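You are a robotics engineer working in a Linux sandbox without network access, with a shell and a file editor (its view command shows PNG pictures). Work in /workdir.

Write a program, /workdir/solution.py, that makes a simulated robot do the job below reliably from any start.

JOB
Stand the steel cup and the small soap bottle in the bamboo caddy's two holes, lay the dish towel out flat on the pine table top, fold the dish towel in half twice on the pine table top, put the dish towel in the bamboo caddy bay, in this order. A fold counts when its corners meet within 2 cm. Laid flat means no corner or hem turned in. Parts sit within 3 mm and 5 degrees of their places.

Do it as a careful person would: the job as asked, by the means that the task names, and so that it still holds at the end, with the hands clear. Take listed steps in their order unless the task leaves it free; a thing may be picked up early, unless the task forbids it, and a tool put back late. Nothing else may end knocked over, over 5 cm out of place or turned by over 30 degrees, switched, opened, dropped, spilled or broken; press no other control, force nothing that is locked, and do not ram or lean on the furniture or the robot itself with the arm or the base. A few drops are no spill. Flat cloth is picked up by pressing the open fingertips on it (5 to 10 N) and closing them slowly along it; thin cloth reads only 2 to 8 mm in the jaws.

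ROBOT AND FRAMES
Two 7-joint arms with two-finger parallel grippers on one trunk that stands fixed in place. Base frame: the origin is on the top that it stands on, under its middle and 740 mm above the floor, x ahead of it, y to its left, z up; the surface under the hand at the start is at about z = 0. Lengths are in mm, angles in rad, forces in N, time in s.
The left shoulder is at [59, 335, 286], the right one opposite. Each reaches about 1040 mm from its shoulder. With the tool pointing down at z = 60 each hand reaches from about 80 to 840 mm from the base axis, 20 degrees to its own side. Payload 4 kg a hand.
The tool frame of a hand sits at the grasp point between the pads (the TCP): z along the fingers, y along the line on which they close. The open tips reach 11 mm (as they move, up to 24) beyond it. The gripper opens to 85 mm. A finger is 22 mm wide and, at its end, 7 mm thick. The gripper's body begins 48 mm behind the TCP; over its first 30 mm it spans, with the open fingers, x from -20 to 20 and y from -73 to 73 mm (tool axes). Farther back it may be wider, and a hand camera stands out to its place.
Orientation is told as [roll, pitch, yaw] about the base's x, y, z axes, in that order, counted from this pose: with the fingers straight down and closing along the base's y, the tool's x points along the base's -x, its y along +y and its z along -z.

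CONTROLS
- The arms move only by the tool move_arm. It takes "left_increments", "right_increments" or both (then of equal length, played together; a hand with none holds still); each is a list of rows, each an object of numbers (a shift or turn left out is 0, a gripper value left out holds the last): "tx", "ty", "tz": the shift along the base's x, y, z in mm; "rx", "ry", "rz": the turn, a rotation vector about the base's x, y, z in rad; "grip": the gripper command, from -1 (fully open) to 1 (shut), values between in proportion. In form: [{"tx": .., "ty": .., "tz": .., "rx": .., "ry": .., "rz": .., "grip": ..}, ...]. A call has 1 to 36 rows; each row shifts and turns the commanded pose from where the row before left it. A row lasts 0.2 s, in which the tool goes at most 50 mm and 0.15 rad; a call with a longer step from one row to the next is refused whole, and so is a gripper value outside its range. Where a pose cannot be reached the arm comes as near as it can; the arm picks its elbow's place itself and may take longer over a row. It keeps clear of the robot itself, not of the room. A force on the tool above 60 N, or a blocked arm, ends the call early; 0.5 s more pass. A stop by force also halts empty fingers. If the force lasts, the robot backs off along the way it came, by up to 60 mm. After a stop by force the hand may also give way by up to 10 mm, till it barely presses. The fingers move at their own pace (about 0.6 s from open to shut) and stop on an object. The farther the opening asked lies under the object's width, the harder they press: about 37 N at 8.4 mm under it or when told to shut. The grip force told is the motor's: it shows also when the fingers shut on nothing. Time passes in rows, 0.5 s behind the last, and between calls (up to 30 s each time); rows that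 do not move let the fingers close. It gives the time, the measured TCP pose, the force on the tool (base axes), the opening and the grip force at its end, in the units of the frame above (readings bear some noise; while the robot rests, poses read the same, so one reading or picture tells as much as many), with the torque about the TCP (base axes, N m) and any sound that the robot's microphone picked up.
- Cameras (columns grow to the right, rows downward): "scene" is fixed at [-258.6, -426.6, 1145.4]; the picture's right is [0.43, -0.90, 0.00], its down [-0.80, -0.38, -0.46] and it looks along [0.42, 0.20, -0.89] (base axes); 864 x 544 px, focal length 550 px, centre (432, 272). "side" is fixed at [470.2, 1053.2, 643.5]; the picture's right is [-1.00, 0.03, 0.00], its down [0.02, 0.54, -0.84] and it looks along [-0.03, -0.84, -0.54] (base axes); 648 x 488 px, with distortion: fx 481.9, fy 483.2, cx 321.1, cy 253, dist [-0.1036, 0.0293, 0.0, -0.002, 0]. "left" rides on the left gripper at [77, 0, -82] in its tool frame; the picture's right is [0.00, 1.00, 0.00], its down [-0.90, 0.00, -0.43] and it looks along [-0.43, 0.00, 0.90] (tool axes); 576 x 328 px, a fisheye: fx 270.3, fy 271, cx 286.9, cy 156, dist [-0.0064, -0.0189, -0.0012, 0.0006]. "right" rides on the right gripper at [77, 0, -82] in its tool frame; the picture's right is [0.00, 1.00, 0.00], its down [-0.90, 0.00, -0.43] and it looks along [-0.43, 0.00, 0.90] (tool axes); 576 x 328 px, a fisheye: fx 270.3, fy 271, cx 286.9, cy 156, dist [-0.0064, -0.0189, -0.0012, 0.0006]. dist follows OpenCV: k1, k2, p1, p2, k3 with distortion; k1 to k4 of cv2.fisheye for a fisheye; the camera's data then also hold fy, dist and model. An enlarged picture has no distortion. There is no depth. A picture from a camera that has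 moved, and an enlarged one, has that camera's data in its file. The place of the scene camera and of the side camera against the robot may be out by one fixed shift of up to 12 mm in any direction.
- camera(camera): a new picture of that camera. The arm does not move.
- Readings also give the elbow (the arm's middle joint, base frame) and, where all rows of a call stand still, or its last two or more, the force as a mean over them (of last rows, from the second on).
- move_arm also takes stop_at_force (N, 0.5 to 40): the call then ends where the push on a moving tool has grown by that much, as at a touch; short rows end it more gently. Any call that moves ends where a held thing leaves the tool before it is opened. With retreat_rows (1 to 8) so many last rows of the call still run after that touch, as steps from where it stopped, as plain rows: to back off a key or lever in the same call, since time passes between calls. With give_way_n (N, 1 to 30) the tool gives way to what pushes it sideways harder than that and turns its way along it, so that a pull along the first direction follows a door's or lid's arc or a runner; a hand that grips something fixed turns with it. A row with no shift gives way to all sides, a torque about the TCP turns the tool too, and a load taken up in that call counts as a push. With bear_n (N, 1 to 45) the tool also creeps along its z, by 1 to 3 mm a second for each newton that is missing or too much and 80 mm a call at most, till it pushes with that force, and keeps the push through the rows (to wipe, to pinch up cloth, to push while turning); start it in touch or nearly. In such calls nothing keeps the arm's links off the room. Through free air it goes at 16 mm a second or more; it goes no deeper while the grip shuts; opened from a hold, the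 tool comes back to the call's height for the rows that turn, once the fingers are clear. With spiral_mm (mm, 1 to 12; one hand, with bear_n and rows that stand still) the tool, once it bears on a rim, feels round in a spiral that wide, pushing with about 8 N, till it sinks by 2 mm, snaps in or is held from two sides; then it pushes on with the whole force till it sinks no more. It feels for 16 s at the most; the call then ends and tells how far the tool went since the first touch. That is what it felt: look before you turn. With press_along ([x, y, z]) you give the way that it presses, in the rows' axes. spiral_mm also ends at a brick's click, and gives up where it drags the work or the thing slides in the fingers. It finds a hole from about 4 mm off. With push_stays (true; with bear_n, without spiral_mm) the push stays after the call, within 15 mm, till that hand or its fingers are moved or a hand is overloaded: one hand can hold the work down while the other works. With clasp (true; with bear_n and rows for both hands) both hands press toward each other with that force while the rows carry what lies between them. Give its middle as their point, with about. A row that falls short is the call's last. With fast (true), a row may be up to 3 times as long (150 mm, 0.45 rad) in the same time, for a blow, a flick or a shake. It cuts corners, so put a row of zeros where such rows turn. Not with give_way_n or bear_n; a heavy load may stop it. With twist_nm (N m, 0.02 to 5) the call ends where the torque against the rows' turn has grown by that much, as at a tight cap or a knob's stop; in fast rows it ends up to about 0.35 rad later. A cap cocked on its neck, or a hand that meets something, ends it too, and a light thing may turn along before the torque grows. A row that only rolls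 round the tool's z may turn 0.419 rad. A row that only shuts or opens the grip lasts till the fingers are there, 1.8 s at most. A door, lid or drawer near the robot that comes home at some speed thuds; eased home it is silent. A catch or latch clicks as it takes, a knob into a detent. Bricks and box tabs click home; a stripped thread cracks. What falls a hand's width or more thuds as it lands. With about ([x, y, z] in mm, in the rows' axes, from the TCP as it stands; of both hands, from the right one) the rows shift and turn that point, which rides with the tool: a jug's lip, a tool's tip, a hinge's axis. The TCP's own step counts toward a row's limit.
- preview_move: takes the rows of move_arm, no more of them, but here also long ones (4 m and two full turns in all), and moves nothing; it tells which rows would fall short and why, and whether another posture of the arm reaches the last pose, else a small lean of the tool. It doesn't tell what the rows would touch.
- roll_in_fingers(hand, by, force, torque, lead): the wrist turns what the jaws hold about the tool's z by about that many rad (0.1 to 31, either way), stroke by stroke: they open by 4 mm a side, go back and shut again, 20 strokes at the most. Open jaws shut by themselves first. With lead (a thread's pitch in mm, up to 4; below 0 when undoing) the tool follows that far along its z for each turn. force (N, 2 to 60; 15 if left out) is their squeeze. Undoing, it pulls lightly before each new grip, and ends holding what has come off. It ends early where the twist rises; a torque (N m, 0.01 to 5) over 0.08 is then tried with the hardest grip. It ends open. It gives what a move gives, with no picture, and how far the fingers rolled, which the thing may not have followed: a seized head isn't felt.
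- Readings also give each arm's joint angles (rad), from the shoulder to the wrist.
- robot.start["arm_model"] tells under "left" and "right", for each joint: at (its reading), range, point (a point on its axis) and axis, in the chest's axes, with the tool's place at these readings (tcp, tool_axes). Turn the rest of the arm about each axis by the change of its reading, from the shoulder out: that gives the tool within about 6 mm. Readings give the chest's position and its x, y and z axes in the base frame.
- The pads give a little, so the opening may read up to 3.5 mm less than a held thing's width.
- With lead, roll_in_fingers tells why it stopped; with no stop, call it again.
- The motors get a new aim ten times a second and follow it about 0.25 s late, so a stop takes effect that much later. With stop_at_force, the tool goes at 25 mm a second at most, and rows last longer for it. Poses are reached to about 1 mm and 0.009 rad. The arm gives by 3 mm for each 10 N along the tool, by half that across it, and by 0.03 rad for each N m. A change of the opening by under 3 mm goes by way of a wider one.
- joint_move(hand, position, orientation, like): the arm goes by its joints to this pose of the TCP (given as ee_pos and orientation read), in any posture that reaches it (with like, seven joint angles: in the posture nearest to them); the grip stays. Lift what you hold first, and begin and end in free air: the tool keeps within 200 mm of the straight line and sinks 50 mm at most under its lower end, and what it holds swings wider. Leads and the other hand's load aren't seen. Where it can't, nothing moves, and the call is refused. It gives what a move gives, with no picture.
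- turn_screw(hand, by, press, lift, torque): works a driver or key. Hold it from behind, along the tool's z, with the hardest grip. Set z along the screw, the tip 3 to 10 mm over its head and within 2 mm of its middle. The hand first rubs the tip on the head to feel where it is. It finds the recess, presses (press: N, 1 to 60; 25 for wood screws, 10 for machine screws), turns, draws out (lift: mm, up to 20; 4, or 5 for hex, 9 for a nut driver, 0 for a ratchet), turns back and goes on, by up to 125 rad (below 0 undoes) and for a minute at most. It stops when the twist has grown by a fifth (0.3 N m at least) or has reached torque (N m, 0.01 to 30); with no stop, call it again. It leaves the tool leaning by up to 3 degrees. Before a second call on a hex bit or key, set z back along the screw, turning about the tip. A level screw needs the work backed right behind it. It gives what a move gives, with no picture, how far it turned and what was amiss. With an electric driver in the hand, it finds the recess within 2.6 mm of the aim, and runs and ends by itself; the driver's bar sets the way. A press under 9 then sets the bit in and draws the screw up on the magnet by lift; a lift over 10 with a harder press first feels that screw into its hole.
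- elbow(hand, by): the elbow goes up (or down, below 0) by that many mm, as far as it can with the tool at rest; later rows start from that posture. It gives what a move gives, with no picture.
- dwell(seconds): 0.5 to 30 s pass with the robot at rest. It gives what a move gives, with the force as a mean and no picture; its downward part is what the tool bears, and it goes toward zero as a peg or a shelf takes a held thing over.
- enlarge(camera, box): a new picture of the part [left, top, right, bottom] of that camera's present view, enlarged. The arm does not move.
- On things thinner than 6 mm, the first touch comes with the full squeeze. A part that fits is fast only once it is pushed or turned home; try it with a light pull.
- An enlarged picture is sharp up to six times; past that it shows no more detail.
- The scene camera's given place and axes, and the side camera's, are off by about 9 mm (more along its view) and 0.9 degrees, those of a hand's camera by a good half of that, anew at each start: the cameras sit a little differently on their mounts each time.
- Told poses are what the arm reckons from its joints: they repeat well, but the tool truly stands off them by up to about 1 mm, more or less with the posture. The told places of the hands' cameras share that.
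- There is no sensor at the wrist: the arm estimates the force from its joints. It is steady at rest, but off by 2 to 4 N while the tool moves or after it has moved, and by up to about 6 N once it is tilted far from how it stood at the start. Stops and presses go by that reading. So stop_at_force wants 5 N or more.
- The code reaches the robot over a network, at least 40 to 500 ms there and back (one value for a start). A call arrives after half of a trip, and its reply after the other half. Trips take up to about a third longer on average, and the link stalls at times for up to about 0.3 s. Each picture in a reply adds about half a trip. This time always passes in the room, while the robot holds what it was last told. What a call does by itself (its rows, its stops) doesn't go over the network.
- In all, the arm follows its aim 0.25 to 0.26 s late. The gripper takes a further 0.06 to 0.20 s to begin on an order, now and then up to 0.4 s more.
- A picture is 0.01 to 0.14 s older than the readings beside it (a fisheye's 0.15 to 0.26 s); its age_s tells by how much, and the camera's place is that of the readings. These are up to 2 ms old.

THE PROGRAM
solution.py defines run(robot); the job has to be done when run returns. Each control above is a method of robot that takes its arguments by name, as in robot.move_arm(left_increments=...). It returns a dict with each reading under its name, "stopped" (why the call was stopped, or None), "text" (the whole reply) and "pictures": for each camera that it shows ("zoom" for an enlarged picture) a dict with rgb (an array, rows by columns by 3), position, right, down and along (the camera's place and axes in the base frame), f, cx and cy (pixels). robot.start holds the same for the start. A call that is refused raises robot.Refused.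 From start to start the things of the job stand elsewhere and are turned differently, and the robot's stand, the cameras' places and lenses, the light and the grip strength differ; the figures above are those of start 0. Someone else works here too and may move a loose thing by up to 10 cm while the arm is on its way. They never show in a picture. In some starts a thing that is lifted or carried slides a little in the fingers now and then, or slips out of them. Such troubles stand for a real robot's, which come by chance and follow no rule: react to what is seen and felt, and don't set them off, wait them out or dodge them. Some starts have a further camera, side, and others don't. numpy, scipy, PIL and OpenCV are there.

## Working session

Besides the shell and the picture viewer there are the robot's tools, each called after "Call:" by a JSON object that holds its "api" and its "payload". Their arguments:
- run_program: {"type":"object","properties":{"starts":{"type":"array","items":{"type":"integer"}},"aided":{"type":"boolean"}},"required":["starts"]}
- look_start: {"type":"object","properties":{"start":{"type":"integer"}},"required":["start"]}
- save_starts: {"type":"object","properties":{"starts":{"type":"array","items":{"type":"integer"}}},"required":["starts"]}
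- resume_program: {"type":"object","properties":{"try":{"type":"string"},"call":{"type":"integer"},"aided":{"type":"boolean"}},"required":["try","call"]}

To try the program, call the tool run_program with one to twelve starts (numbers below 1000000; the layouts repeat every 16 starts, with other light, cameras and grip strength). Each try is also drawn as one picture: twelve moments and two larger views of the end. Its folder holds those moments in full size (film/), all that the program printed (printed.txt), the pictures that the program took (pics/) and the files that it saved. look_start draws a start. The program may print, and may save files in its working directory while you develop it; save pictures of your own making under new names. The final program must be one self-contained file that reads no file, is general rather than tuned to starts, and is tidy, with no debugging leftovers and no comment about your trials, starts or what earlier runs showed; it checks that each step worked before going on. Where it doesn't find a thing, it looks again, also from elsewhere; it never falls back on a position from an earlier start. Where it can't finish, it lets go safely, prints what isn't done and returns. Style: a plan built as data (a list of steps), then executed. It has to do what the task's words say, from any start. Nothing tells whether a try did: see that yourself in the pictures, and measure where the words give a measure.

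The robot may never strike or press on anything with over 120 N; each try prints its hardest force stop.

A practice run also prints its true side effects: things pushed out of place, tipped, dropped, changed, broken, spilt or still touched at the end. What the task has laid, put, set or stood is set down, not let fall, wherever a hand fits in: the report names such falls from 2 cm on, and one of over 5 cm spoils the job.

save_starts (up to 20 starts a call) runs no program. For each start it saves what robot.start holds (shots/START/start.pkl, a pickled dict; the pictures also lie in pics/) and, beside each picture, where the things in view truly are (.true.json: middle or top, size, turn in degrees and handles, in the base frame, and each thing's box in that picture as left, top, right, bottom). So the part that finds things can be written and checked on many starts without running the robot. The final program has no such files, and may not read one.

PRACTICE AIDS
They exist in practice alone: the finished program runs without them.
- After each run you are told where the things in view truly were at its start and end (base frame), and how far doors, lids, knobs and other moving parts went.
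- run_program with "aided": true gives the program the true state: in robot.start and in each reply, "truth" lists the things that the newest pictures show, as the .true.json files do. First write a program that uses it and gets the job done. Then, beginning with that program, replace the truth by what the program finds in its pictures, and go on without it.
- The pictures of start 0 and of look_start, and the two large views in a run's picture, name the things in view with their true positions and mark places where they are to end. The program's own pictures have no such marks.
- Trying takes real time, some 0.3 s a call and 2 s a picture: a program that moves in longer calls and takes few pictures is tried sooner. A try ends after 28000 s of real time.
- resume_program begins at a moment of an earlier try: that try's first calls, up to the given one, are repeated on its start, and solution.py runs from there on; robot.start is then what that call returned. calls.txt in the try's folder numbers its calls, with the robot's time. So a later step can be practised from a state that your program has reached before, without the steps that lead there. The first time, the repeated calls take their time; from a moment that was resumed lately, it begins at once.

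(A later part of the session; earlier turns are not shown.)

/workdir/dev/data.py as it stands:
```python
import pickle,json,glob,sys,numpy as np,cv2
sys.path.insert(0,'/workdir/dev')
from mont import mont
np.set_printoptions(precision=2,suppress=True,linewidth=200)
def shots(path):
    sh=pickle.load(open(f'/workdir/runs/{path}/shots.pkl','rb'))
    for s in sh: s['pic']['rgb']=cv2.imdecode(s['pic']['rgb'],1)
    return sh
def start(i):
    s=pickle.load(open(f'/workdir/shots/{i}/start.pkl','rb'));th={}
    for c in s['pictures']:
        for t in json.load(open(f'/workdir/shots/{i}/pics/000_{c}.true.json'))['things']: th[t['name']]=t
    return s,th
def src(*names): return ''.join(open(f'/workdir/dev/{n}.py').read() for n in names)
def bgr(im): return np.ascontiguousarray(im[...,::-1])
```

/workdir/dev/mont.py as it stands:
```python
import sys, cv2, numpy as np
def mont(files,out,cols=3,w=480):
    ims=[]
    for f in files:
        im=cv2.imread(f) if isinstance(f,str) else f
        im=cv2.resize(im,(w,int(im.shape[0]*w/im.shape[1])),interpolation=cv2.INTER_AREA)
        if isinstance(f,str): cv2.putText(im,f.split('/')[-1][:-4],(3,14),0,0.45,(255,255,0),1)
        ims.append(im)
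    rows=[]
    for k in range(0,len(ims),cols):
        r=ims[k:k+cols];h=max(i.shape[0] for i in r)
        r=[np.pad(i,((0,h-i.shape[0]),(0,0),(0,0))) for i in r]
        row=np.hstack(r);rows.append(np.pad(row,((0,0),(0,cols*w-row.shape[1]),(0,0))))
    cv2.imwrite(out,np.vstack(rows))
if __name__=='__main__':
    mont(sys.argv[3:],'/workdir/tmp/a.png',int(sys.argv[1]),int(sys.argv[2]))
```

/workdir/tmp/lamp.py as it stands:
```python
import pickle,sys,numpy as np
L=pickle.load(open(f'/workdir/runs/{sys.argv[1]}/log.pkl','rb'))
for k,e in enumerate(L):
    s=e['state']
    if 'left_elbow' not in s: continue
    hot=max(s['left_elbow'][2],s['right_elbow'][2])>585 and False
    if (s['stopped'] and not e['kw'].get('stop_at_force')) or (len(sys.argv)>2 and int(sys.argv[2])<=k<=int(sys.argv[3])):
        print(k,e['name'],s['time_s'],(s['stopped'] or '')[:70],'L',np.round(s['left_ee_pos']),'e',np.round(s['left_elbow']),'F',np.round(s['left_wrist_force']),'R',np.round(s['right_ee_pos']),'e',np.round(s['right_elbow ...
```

```bash
cd /workdir && grep -h "== stow" runs/057_start3*/notes.txt; cat tmp/raw.py; python tmp/raw.py 3 420 057.321:25 057.322:26 057.332:32,33 057.320:26,27 2>&1 | tail -3
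```

```text
== stow #25 @151 315 367 -350 23|375 -352 23|367 -366 12|367 -368 14 o 0.24 top 38 P 8 3 ALL 20 A0.27 box[213. 162.]
== stow #26 @148 315 380 -350 24|377 -355 28|387 -353 33|379 -374 21 o 0.24 top 38 P 7 25 ALL 25 A0.27 box[208. 161.]
== stow #32 @191 459 373 -151 26|373 -150 23|369 -168 21|366 -166 10 o 0.25 top 39 P 3 12 ALL 23 A0.27 box[215. 165.]
== stow #33 @199 474 376 -151 27|375 -150 23|372 -156 22|369 -153 10 o 0.25 top 29 P 4 13 ALL 18 A0.26 box[210. 159.]
import sys; sys.path.insert(0,'/workdir/dev')
from data import *
# raw.py cols size run[:tags] ...
cols,size=map(int,sys.argv[1:3]); ims=[]
for a in sys.argv[3:]:
    r,_,tags=a.partition(':'); r=r.replace('.','_start')
    for k,s in enumerate(shots(r)):
        if tags and s['tag'] not in tags.split(',') and str(k) not in tags.split(','): continue
        im=bgr(s['pic']['rgb']); im=cv2.resize(im,(size,int(size*im.shape[0]/im.shape[1])),interpolation=cv2.INTER_AREA); cv2.putText(im,f"{r.replace('_start','.')} {k} {s['tag']}",(4,16),0,.5,(255,255,0),1); ims.append(im)
mont(ims,'/workdir/tmp/a.png',cols,size); print(len(ims))
6
```

View /workdir/tmp/a.png

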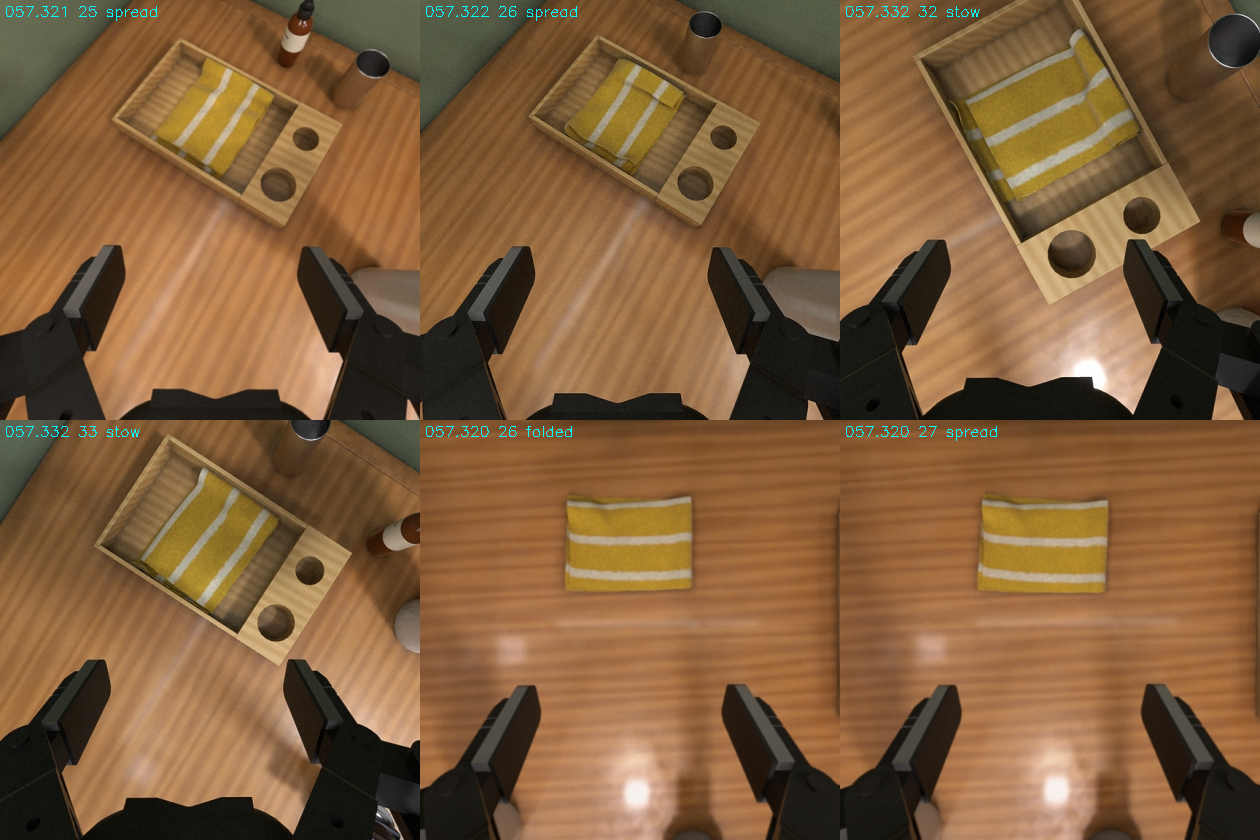

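```bash
cd /workdir && for s in 320 329 331 335; do grep -h -E "== (strip|folded|packet)|^land2|^grip2" runs/057_start$s/notes.txt | cut -c1-150 | sed "s/^/$s /"; done; cat dev/data.py | head -40; cat tmp/cm.py | head -30
```

```text
320 == strip #20 @133 307 460 206 13|476 191 8|462 -212 1|458 -201 1 o 0.5 top 14 P 22 12 ALL 418 A0.52 box[422. 155.] mis0.62
320 grip2 #22 @142 330 460 206 13|476 191 8|497 -178 1|491 -183 16 o 0.45 top 32 P 22 17 ALL 390 
320 land2 #24 @146 340 460 206 13|476 191 8|470 137 22|472 128 34 o 0.26 top 47 P 22 15 ALL 82 
320 == folded #26 @155 361 460 206 11|476 191 6|456 198 16|449 203 16 o 0.27 top 20 P 22 9 ALL 31 A0.26 box[209. 157.] mis1.28
320 == packet #27 @163 376 463 217 11|479 201 6|458 209 15|452 215 15 o 0.27 top 19 P 23 8 ALL 32 A0.27 box[210. 158.] mis1.28
320 == strip #27 @163 376 463 217 11|479 201 6|458 209 15|452 215 15 o 0.27 top 19 P 23 8 ALL 32 A0.27 box[210. 158.] misinf
329 == strip #18 @132 341 463 210 1|455 207 11|451 -209 1|458 -199 1 o 0.54 top 18 P 13 12 ALL 419 A0.54 box[426. 155.] mis0.54
329 grip2 #20 @143 361 462 208 1|454 205 11|455 -159 19|463 -161 13 o 0.47 top 30 P 13 10 ALL 369 
329 == strip #23 @151 374 459 192 1|451 188 10|453 -223 1|467 -209 1 o 0.51 top 20 P 13 20 ALL 415 A0.51 box[421. 149.] mis0.00
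329 grip2 #25 @158 387 459 191 1|452 188 10|462 -177 5|463 -174 5 o 0.46 top 38 P 12 3 ALL 368 
329 land2 #27 @162 396 460 193 1|452 190 9|465 119 17|463 125 22 o 0.26 top 48 P 12 8 ALL 76 
329 == folded #29 @170 416 460 193 1|450 190 1|458 216 1|451 179 8 o 0.27 top 40 P 10 38 ALL 38 A0.28 box[228. 154.] mis2.60
329 == packet #30 @183 443 461 207 1|452 205 1|461 231 1|452 194 8 o 0.27 top 40 P 9 39 ALL 39 A0.28 box[231. 152.] mis2.94
329 == strip #30 @183 443 461 207 1|452 205 1|461 231 1|452 194 8 o 0.27 top 40 P 9 39 ALL 39 A0.28 box[231. 152.] misinf
331 == strip #16 @118 272 461 213 1|455 207 12|454 -208 6|457 -201 1 o 0.53 top 17 P 14 9 ALL 421 A0.52 box[422. 153.] mis0.31
331 grip2 #18 @129 290 459 210 1|455 204 12|463 -180 11|482 -182 10 o 0.48 top 42 P 13 19 ALL 393 
331 == strip #21 @137 302 460 190 1|454 184 12|462 -230 1|459 -219 1 o 0.5 top 23 P 14 11 ALL 420 A0.50 box[418. 147.] mis0.22
331 grip2 #23 @144 314 460 193 1|455 186 13|482 -188 5|476 -183 16 o 0.46 top 31 P 15 13 ALL 382 
331 land2 #25 @148 323 460 195 1|454 188 11|478 115 18|472 120 15 o 0.26 top 37 P 14 8 ALL 84 
331 == folded #27 @156 336 460 194 1|452 188 3|458 205 9|451 180 10 o 0.27 top 34 P 10 26 ALL 26 A0.26 box[216. 152.] mis1.60
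331 == packet #28 @168 357 462 209 1|454 203 3|461 219 9|453 195 10 o 0.27 top 33 P 10 25 ALL 25 A0.26 box[218. 151.] mis1.60
331 == strip #28 @168 357 462 209 1|454 203 3|461 219 9|453 195 10 o 0.27 top 33 P 10 25 ALL 25 A0.26 box[218. 151.] misinf
335 == strip #20 @135 289 465 236 1|460 230 11|455 -184 4|458 -176 1 o 0.5 top 19 P 13 9 ALL 420 A0.54 box[425. 156.] mis0.81
335 grip2 #22 @145 305 464 235 1|459 229 12|462 -158 23|468 -156 9 o 0.46 top 29 P 13 15 ALL 394 
335 land2 #24 @149 312 464 237 1|457 231 7|457 172 21|464 165 16 o 0.25 top 44 P 11 11 ALL 74 
335 == folded #26 @156 324 464 237 1|456 231 2|457 238 4|456 221 8 o 0.25 top 29 P 10 17 ALL 19 A0.27 box[210. 153.] mis1.04
335 == packet #27 @164 339 466 245 1|458 240 2|459 246 4|457 230 8 o 0.27 top 29 P 9 17 ALL 19 A0.27 box[211. 153.] mis1.04
335 == strip #27 @164 339 466 245 1|458 240 2|459 246 4|457 230 8 o 0.27 top 29 P 9 17 ALL 19 A0.27 box[211. 153.] misinf
import pickle,json,glob,sys,numpy as np,cv2
sys.path.insert(0,'/workdir/dev')
from mont import mont
np.set_printoptions(precision=2,suppress=True,linewidth=200)
def shots(path):
    sh=pickle.load(open(f'/workdir/runs/{path}/shots.pkl','rb'))
    for s in sh: s['pic']['rgb']=cv2.imdecode(s['pic']['rgb'],1)
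    return sh
def start(i):
    s=pickle.load(open(f'/workdir/shots/{i}/start.pkl','rb'));th={}
    for c in s['pictures']:
        for t in json.load(open(f'/workdir/shots/{i}/pics/000_{c}.true.json'))['things']: th[t['name']]=t
    return s,th
def src(*names): return ''.join(open(f'/workdir/dev/{n}.py').read() for n in names)
def bgr(im): return np.ascontiguousarray(im[...,::-1])
exec(open('/workdir/tmp/ff.py').read().split('for r,T,ves')[0])
import os,re,pickle
note=lambda *a:None
out=[]
for r in sorted(glob.glob('/workdir/runs/04[6789]_start*')):
    r=os.path.basename(r)
    try: L=open('/workdir/runs/'+r+'/notes.txt').read().splitlines()
    except Exception: continue
    S=shots(r); T=next((t['top'] for s in S for t in s['truth'] or [] if t['name']=='pine table top'),None)
    if T is None: continue
    room=Room(T[0]+390,T[1]-613); stage=9
    for l in L:
        m=re.match(r'(== )?(\w+) #(\d+) @(\d+) (\d+) ((?:-?\d+ -?\d+ -?\d+\|?){4}) o ([\d.]+) top (\d+) P (\d+) (\d+) ALL (\d+) ?(.*)',l)
        if not m: continue
        c=np.array([p.split() for p in m[6].split('|')],int)
        if m[2]=='spread':
            o=np.argsort(c[:,0]); nr,fr=o[:2],o[2:]; nl,nr_=nr[np.argsort(-c[nr,1])]; fl,fr_=fr[np.argsort(-c[fr,1])]; order=[fl,nl,nr_,fr_]; stage=0; continue
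        kind={'strip':0,'fold1':0,'packet':1,'fold2':1}.get(m[2])
        if kind!=stage: continue
        stage+=1; c=c[order]; s=S[int(m[3])]
        if s['kind']!='enlarge': continue
        v=View(s['pic'],gap=s['state'][s['cam']+'_finger_gap']); o=mount_offset(v); v.mount(np.zeros(6) if o is None else o)
        cl=Cloth([v],room); out.append((r,int(m[3]),kind,c,cl))
pickle.dump([(r,k,kind,c,dict(mask=cl.mask,white=cl.white.astype(np.float16),cover=cl.cover.astype(np.float16),seen=cl.seen>0,area=cl.area,share=cl.share,room=(cl.grid.xy[0,0],cl.grid.xy[-1,-1]),grid=vars(cl.grid))) for r,k,kind,c,cl in out],open('/workdir/tmp/cm.pkl','wb'))
for kind in (0,1):
  for r,k,kd,c,cl in out:
    if kd!=kind: continue
    b=cl.box(); near=cl.sides()[0]; far=cl.sides()[1]
    if kind==0: print(r[:3],r[-3:],k,'L',c[1]-c[0],'R',c[2]-c[3],'box %.0f %.0f'%b[1:3],'near %.0f far %.0f'%(dist(near[0].p,near[1].p),dist(far[0].p,far[1].p)),'w',*[round(dist(a.p,z.p)) for a,z in zip(near,far)],'lag',*[cl.lag(x) for x in near],'m%.2f'%strip_misfit(cl))
    else: print(r[:3],r[-3:],k,'ALL',round(max(dist(a,z) for a,z in combinations(c,2))),round(max(dist(a,z) for a,z in combinations(c[:,:2],2))),*(c[1:]-c[0]),'box %.0f %.0f'%b[1:3],'lag',cl.lag(near[0]),'blunt %.1f'%near[0].blunt,'m%.2f'%packet_misfit(cl))
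```

```bash
cd /workdir && for s in 327 333 320; do grep -h -E "== spread" runs/057_start$s/notes.txt | awk '/flaw/' | cut -c10-150 | sed "s/^/$s /"; done; python tmp/raw.py 4 340 057.327:7,10,14,26 057.333:14,18,22,33 057.320:8,12,16 057.335:16  2>&1 | tail -3; grep -A12 "spread #7" runs/057_start327/notes.txt | cut -c1-120
```

```text
327  #7 @60 159 291 227 1|566 229 1|572 -179 7|284 -176 1 o 0.94 top 21 P 275 288 ALL 494 A0.95 box[422. 288.] flaw2.4
327  #10 @89 237 294 235 1|575 221 1|589 -176 3|299 -180 1 o 0.98 top 16 P 281 290 ALL 506 A1.00 box[417. 296.] flaw2.6
327  #14 @116 299 290 227 1|550 206 1|570 -185 1|277 -182 1 o 0.95 top 20 P 261 293 ALL 498 A0.96 box[423. 291.] flaw2.1
327  #19 @146 372 295 230 2|561 217 1|586 -183 3|295 -185 1 o 0.97 top 17 P 266 291 ALL 505 A1.00 box[423. 291.] flaw2.6
327  #23 @176 443 287 226 1|548 207 1|571 -186 1|285 -182 2 o 0.95 top 20 P 262 286 ALL 500 A0.97 box[426. 284.] flaw2.6
327  #26 @203 513 294 231 1|558 214 1|587 -183 3|297 -185 1 o 0.96 top 17 P 265 290 ALL 507 A1.00 box[420. 291.] flaw2.7
333  #10 @79 186 589 179 3|331 205 23|338 -196 3|504 -198 1 o 0.84 top 23 P 260 166 ALL 451 A0.83 box[412. 279.] flaw5.7
333  #14 @111 265 324 219 1|584 203 1|598 -212 1|320 -188 23 o 0.96 top 23 P 260 280 ALL 511 A0.97 box[417. 290.] flaw2.8
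333  #18 @146 342 571 235 1|309 167 23|327 -216 3|616 -179 1 o 1.0 top 24 P 272 291 ALL 513 A1.01 box[418. 295.] flaw2.9
333  #22 @178 408 322 207 3|580 195 1|556 -218 1|317 -195 18 o 0.93 top 18 P 258 241 ALL 485 A0.92 box[419. 274.] flaw3.2
333  #29 @233 530 333 209 1|562 206 1|565 -206 1|327 -199 6 o 0.86 top 20 P 229 238 ALL 475 A0.87 box[420. 256.] flaw5.0
333  #33 @264 601 592 208 1|344 167 18|291 -198 13|581 -204 1 o 0.98 top 18 P 252 290 ALL 506 A0.99 box[417. 295.] flaw3.9
320  #8 @53 125 341 229 1|603 210 1|625 -182 5|342 -178 1 o 0.92 top 20 P 263 283 ALL 500 A0.94 box[420. 280.] flaw2.7
320  #12 @84 194 620 235 3|336 218 18|323 -181 4|617 -181 12 o 0.99 top 18 P 285 294 ALL 511 A1.03 box[423. 302.] flaw1.7
320  #16 @113 255 344 225 2|616 159 1|561 -235 1|275 -172 1 o 0.99 top 12 P 280 293 ALL 509 A1.02 box[418. 302.] flaw2.1
12
== spread #7 @60 159 291 227 1|566 229 1|572 -179 7|284 -176 1 o 0.94 top 21 P 275 288 ALL 494 A0.95 box[422. 288.] flaw
take left [572. 193.] 1.9 -0.3 [-3.  0.]
take right [ 570. -140.] -1.6 0 [2. 0.]
gap [2.4, 2.4]
lay ['left', 'right'] 42
TROUBLE the left arm would touch something near [511. 192. 117.]
== spread #10 @89 237 294 235 1|575 221 1|589 -176 3|299 -180 1 o 0.98 top 16 P 281 290 ALL 506 A1.00 box[417. 296.] fla
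take left [297. 199.] -1.6 0 [-1. -2.]
take right [ 300. -137.] -1.6 0 [ 3. -2.]
gap [2.8, 2.8]
lay [] 42
taut 345
== spread #14 @116 299 290 227 1|550 206 1|570 -185 1|277 -182 1 o 0.95 top 20 P 261 293 ALL 498 A0.96 box[423. 291.] fl
```

View /workdir/tmp/a.png

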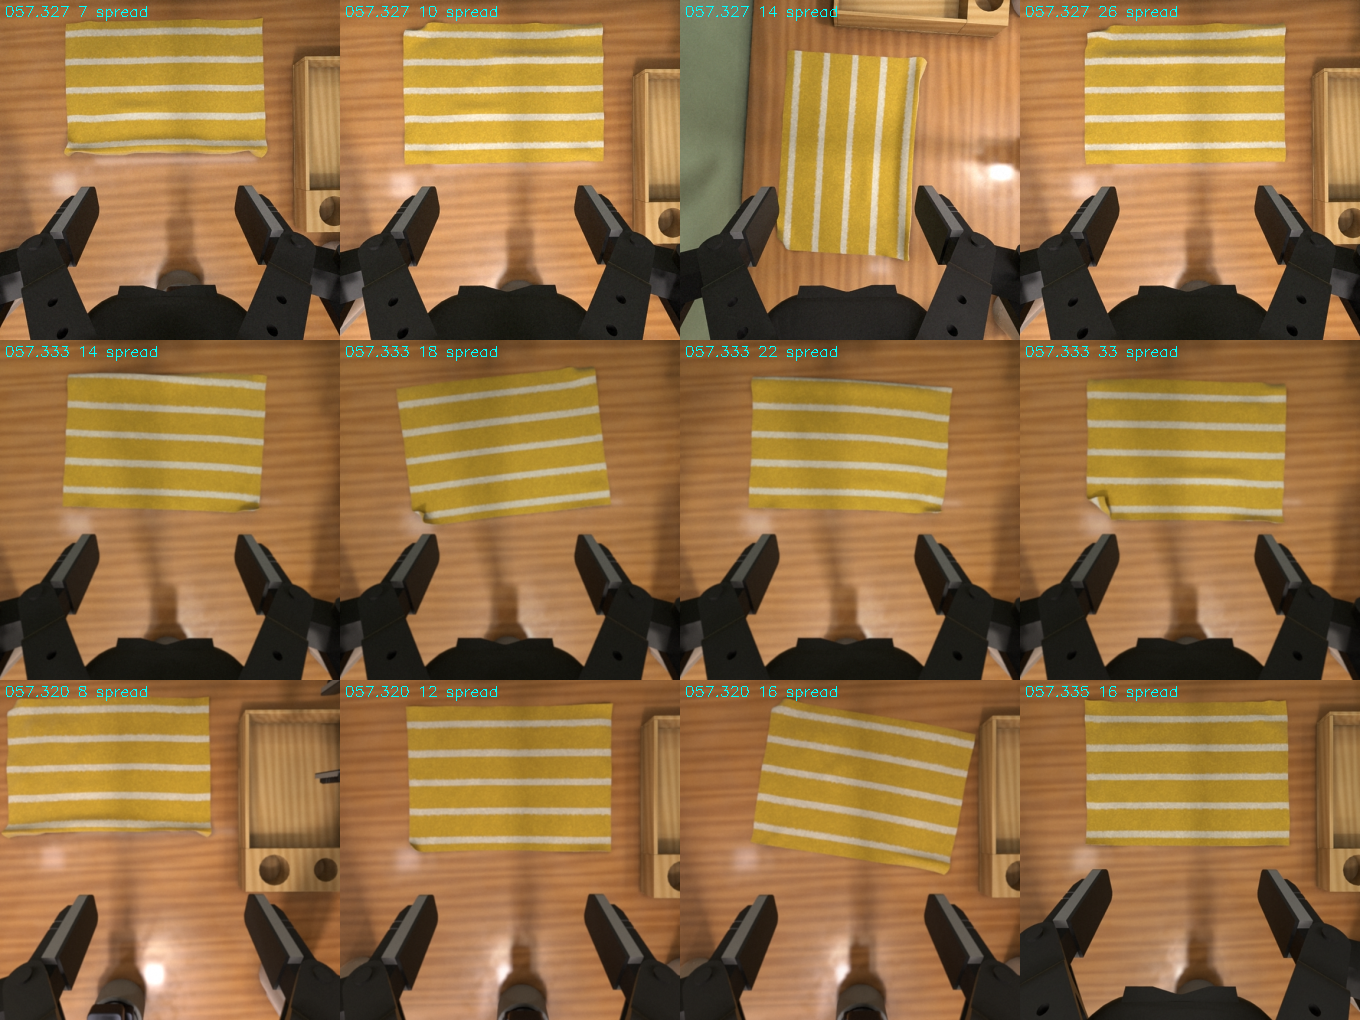

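```bash
cd /workdir && python tmp/sf.py 046 047 048 049 057 2>&1 | cut -c1-170 | tail -50; python tmp/lamp.py 057_start327 72 80 | cut -c1-260
```

```text
046.273 z[3 4 7 8] strip L[-4 -8] R[-5 -6] z[1 9 6 1] | 14 [-5 -7] [-5  2] [ -2 -10] z [ 1  2  4 10] 
046.274 z[ 7 10  3 25] strip L[-2 -5] R[-5 -6] z[ 1 12  6  1] | 20 [-5 -5] [-4  2] [ -4 -14] z [ 1  2  5 15] 
046.275 z[ 1 11  1 10] strip L[-4  7] R[-7  3] z[ 1 14  1  1] | 13 [-6  7] [-2  5] [2 0] z [1 2 4 9] 
046.276 z[ 2 23  3  6] strip L[ 1 -3] R[-1 -6] z[ 1 21  6  1] | 207 [-1 -1] [17 -1] [  37 -204] z [1 3 5 2] 
046.277 z[ 9 17  1  1] strip L[0 3] R[-4 -4] z[ 1 19  3  2] | 26 [-10   8] [-15  17] [-9  7] z [ 1  8 13 11] 
046.278 z[ 6 14  4 10] strip L[-1 -8] R[-5 -7] z[ 1 16  6  1] | 23 [-5 -6] [-11   6] [-13 -16] z [ 1  3  5 11] 
046.280 z[ 7 10  1 12] strip L[-6 -4] R[-5 -7] z[ 1 13  2  1] | 21 [-9 -4] [-3  6] [ -4 -12] z [ 1  3  4 15] 
046.281 z[4 6 3 4] strip L[-4 -3] R[-6 -6] z[1 8 4 1] | 16 [-5 -3] [-6  3] [-1 -8] z [ 1  3  9 15] 
046.282 z[3 8 7 1] strip L[ 0 -5] R[-3 -6] z[ 1 10  7  1] | 208 [ 0 -6] [18 14] [  -5 -192] z [ 1  7  1 18] 
046.284 z[ 5 12  1  1] strip L[  1 -20] R[ -5 -12] z[ 1 13  1  1] | 37 [  3 -19] [-8 16] [ -1 -15] z [ 1 12 12 23] 
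046.286 z[ 1 17  5  7] strip L[ 5 -8] R[-1 -5] z[ 1 19  5  1] | 15 [-3 -4] [-4 -2] [-7 -8] z [ 1 11 14 12] 
046.288 z[ 1 17  6  1] strip L[  4 -10] R[-5 -5] z[ 1 19  7  3] | 31 [-7 -4] [-16  16] [ 0 26] z [1 1 1 1] 
047.290 z[ 2 18  5  6] strip L[ 4 -7] R[-5 -2] z[ 1 19  6  1] | 20 [-6 -3] [-15  -5] [-13 -12] z [ 1  8  9 11] nto:C,bear2:7,over2:7}
047.290 z[1 9 1 1] strip L[-3  8] R[-33  10] z[3 9 1 1]
047.291 z[ 3  7  4 12] strip L[-7 -4] R[-5 -1] z[1 9 6 1] | 18 [-7 -4] [-6  5] [ -6 -11] z [ 1  2  3 11] to:C,bear2:11,over2:7}
047.292 z[ 1 10  3 12] strip L[-9 -1] R[-5 -5] z[ 1 12  5  1] | 59 [-11  -1] [-7 38] [ 5 54] z [ 1  2  1 14] o:C,bear2:11,over2:10}
047.294 z[ 1 16  1  1] strip L[ 5 -6] R[-5 -4] z[ 1 17  3  1] | 21 [-3 -2] [-5 19] [ 1 16] z [ 1  2  1 10] nto:B,bear2:7,over2:7}
047.296 z[ 3 16  4  1] strip L[ 1 -5] R[-4 -6] z[ 1 17  5  3] | 182 [-4 -4] [-14  -4] [  -8 -182] z [ 1 11 12  6] nto:C,bear2:7,over2:7}
047.298 z[4 9 3 1] strip L[-7 -6] R[-3 -3] z[ 1 10  3  1] | 18 [-7 -5] [-16   6] [-16  -4] z [1 3 6 7] to:B,bear2:7,over2:10}
047.298 z[1 6 1 1] strip L[-7 -5] R[-6 39] z[6 7 2 1]
047.300 z[1 1 2 4] strip L[-53  15] R[-58  11] z[11  1  1  1]
047.300 z[12 16  3  1] strip L[  4 -13] R[ -5 -14] z[ 1 19  1  6] | 22 [-3 -4] [-2 16] [-3 -4] z [ 1  4 13 20] to:B,bear2:7,over2:10}
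049.304 z[ 4 18  3 17] strip L[  7 -12] R[-2 -3] z[ 1 20  4  1] | 25 [-2 -3] [ 1 13] [-2  4] z [ 1  6  1 24] 
049.305 z[ 1 17  5  1] strip L[  3 -11] R[-2 -4] z[ 1 18  6  1] | 12 [-5 -9] [0 0] [-1 -7] z [1 7 8 9] 
049.305 z[1 7 1 1] strip L[-5  6] R[-4  8] z[12 17  1  1] | 175 [-5  6] [10 13] [ -28 -157] z [ 1  3 17  4] 
049.306 z[ 5 15  5  6] strip L[-2 -3] R[-5 -3] z[ 1 16  5  3] | 15 [-6 -3] [-3  4] [-2 -7] z [ 1  2  3 13] 
049.307 z[ 1  2 12  1] strip L[-17  22] R[-10  10] z[ 3  5 15  1]
049.307 z[ 1  2 12  1] strip L[-17  22] R[-10  10] z[ 3  5 15  1] | 28 [-18  22] [-10  23] [ 1 17] z [ 3  1 11 15] 
049.310 z[3 9 6 1] strip L[-5 -4] R[-7 -4] z[ 1 10  7  1] | 16 [-6 -5] [-7  1] [ -6 -11] z [ 1  1  2 11] 
049.312 z[ 1 23  3  4] strip L[  9 -24] R[-1 -8] z[ 3 24  4  1]
049.312 z[ 1 23  3  4] strip L[  9 -24] R[-1 -8] z[ 3 24  4  1] | 212 [ -3 -11] [ 5 -6] [  41 -208] z [ 4 16 28  2] 
049.313 z[ 2 13  3  3] strip L[ 1 -3] R[-5 -2] z[ 1 14  3  1] | 17 [-1 -2] [ 7 12] [ 6 -1] z [ 1  2  8 12] 
049.318 z[ 3 12  1  1] strip L[-10 -20] R[  4 -25] z[ 1 14  1 19]
049.318 z[ 3 12  1  1] strip L[-10 -20] R[  4 -25] z[ 1 14  1 19] | 21 [-12 -17] [ -6 -12] [-6  0] z [1 4 6 2] 
057.320 z[1 2 1 1] strip L[-16  15] R[-4 11] z[ 8 13  1  1] | 32 [-16  16] [-27  14] [-21   8] z [ 6 11 15 15] 
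057.321 z[2 9 1 1] strip L[  3 -11] R[-2  0] z[ 1 11  3  1] | 18 [ 4 -8] [ -3 -10] [ -3 -14] z [ 1  3 12 12] 
057.322 z[10 17  3 10] strip L[ 3 -7] R[-5 -3] z[ 1 19  5  3] | 22 [-5 -5] [-3 -4] [ -1 -16] z [ 1 11 12 16] 
057.322 z[ 1 16  1  6] strip L[-19  29] R[-15  11] z[ 6 33  5  1]
057.329 z[4 8 5 3] strip L[-8 -3] R[ -7 -10] z[ 1 11  1  1] | 39 [-9 -2] [ 0 24] [ -9 -13] z [1 1 1 8] 
057.331 z[ 4 10  5  5] strip L[-6 -6] R[-3 -7] z[ 1 12  6  1] | 25 [-8 -6] [-1 10] [ -9 -14] z [ 1  3  9 10] 
057.332 z[ 1  1  7 11] strip L[3 5] R[-10   8] z[3 3 8 1] | 20 [3 6] [-2  1] [10  2] z [ 2  3  3 19] 
057.334 z[ 6 16  1  1] strip L[ 21 -25] R[-5 -2] z[ 1 18  1  1]
057.335 z[ 9 10  3  6] strip L[-5 -6] R[-3 -8] z[ 1 11  4  1] | 19 [-8 -5] [-7  1] [ -9 -15] z [1 2 4 8] 
strip med [-2.5 -5.  11.  -5.  -4.   2.5] mad [6.66 4.44 7.4  2.96 4.44 3.7 ]
packet med [-6.  -4.   2.  -5.   5.5  4.5 -3.  -7.5 10. ] mad [ 4.  3.  1.  4. 10.  5.  5. 10.  3.]
72 joint_move 195.7  L [550. 193.  25.] e [338. 129. 529.] F [ 1. -0.  0.] R [ 239. -245.  144.] e [ 331. -217.  587.] F [-1. -1. -4.]
73 joint_move 199.8  L [550. 193.  25.] e [339. 129. 529.] F [ 1. -0.  1.] R [ 346. -217.  124.] e [221. -80. 584.] F [ 0. -1. -1.]
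74 joint_move 201.8  L [550. 193.  25.] e [338. 129. 529.] F [ 0. -0.  0.] R [ 552. -140.  116.] e [270. -73. 545.] F [ 1. -1. -2.]
75 move_arm 203.2  L [550. 193.  25.] e [338. 129. 529.] F [-0. -0.  0.] R [ 551. -140.  118.] e [268. -74. 548.] F [ 0. -1. -1.]
77 move_arm 205.9  L [550. 193.  25.] e [338. 129. 529.] F [-1.  0.  0.] R [ 554. -140.   40.] e [295. -60. 508.] F [ 0. -2. -2.]
78 move_arm 207.9 stopped in row 6 (right hand): the force on the tool changed by as muc L [550. 193.  25.] e [339. 129. 529.] F [-0.  0.  0.] R [ 554. -141.   22.] e [301. -59. 499.] F [ 0. -2. -0.]
79 move_arm 217.5  L [551. 194.  27.] e [339. 131. 531.] F [-2. -1.  8.] R [ 554. -139.   25.] e [299. -58. 500.] F [-3. -2.  7.]
80 move_arm 219.4  L [550. 193.  34.] e [334. 132. 536.] F [ 2.  0. -0.] R [ 554. -140.   32.] e [296. -60. 505.] F [-1. -2. -1.]
```

```bash
cd /workdir && cat dev/e42.py | head -30; sed -n 80,90p runs/057_start320/calls.txt | cut -c1-140; python tmp/lamp.py 057_start327 80 88 | cut -c1-260; python tmp/raw.py 6 230 057.324:3,6,11,13,15,19,24,29 057.325:3,7,11,16,20,24,26,29 057.334:17,20,22,25,27,29 057.329:30,32,35,37 057.321:27,30,32,36 | tail -1
```

```text
def trial(hands,b,hand,edge,inward,h,show):
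    site=hands.site; st=Stower(hands); V['into']=INTO['A']
    def show(tag,look=False):
        d=G['d']
        if look: hands.eyes.look(hand,site.caddy.place(BAY_MIDDLE),300)
        else: d.enlarge(camera=hand,box=[124,0,452,328])
        d.shots[-1]['tag']=tag; c=own(); print(tag,'gap',b.gap(hand),c[0].round(),(c[1:]-c[0]).round().astype(int).tolist(),'ALL',round(ALL()))
    p=Pinch(hand,edge,inward,h,0.,Bite(24,32,8,1)); path=st.drawing(p,0)
    for v in (CUP,BOTTLE): site.note_vessel(v,site.caddy.place(v.hole),CADDY_FLOOR)
    with site.caddy_open():
        hands.touch(hand,p.approach()[-1]); hands.close(p,force=7)
        b.move({hand:path[:3]},stride=14); show('rim')
        b.move({hand:path[3:-1]},stride=12,rest=1); show('top'); b.move({hand:path[-1:]},stride=6,rest=1)
        hands.draw_out([hand],26); show('in')
        R=levelled(b.pose(hand).R); xy=site.caddy.place(BAY_MIDDLE+[-40,20])
        b.move({hand:[tips_at(xy,70,R)]}); show('over'); hands.touch(hand,tips_at(xy,8,R)); print(hands.tips(hand).round())
        for k in range(3):
            b.play({hand:[{'ty':4.}]*2+[{'ty':2.},STILL]},bear_n=4,press_along=[0,0,-1]); show('stroke')
        b.move({hand:[b.pose(hand).shifted(70*UP,85)]},stride=20); show('end',True)
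80 187.3 s move_arm
81 189.0 s move_arm
82 191.1 s move_arm
83 194.9 s move_arm
84 195.1 s enlarge
85 198.6 s move_arm
86 204.1 s joint_move
87 205.5 s move_arm
88 205.7 s enlarge
89 207.4 s move_arm
90 209.5 s move_arm
80 move_arm 219.4  L [550. 193.  34.] e [334. 132. 536.] F [ 2.  0. -0.] R [ 554. -140.   32.] e [296. -60. 505.] F [-1. -2. -1.]
81 move_arm 222.4  L [550. 194. 110.] e [297. 139. 577.] F [ 1. -1. -1.] R [ 554. -140.   32.] e [296. -59. 505.] F [-0. -2. -1.]
82 move_arm 225.2  L [550. 194. 110.] e [297. 139. 577.] F [ 0. -1.  0.] R [ 554. -140.  110.] e [273. -75. 545.] F [ 1. -3. -1.]
83 move_arm 227.5  L [550. 194. 110.] e [297. 139. 577.] F [ 1. -0.  0.] R [ 400. -287.  181.] e [ 110. -200.  683.] F [-0.  0. -2.]
84 joint_move 230.3  L [324. 102.  93.] e [257.  92. 572.] F [ 2.  0. -1.] R [ 400. -287.  181.] e [ 110. -200.  683.] F [ 0. -1. -1.]
85 joint_move 232.7  L [209. 142. 154.] e [204.  47. 562.] F [-0.  0.  2.] R [ 400. -287.  181.] e [ 110. -200.  683.] F [ 1. -0. -1.]
86 joint_move 235.7  L [277.  26. 303.] e [ 73. 305. 706.] F [ 0. -2. -0.] R [ 400. -287.  181.] e [ 110. -200.  683.] F [ 2.  0. -1.]
87 move_arm 237.1  L [278.  25. 304.] e [ 72. 308. 706.] F [-0. -2. -1.] R [ 400. -287.  181.] e [ 110. -200.  683.] F [ 1.  0. -1.]
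30
```

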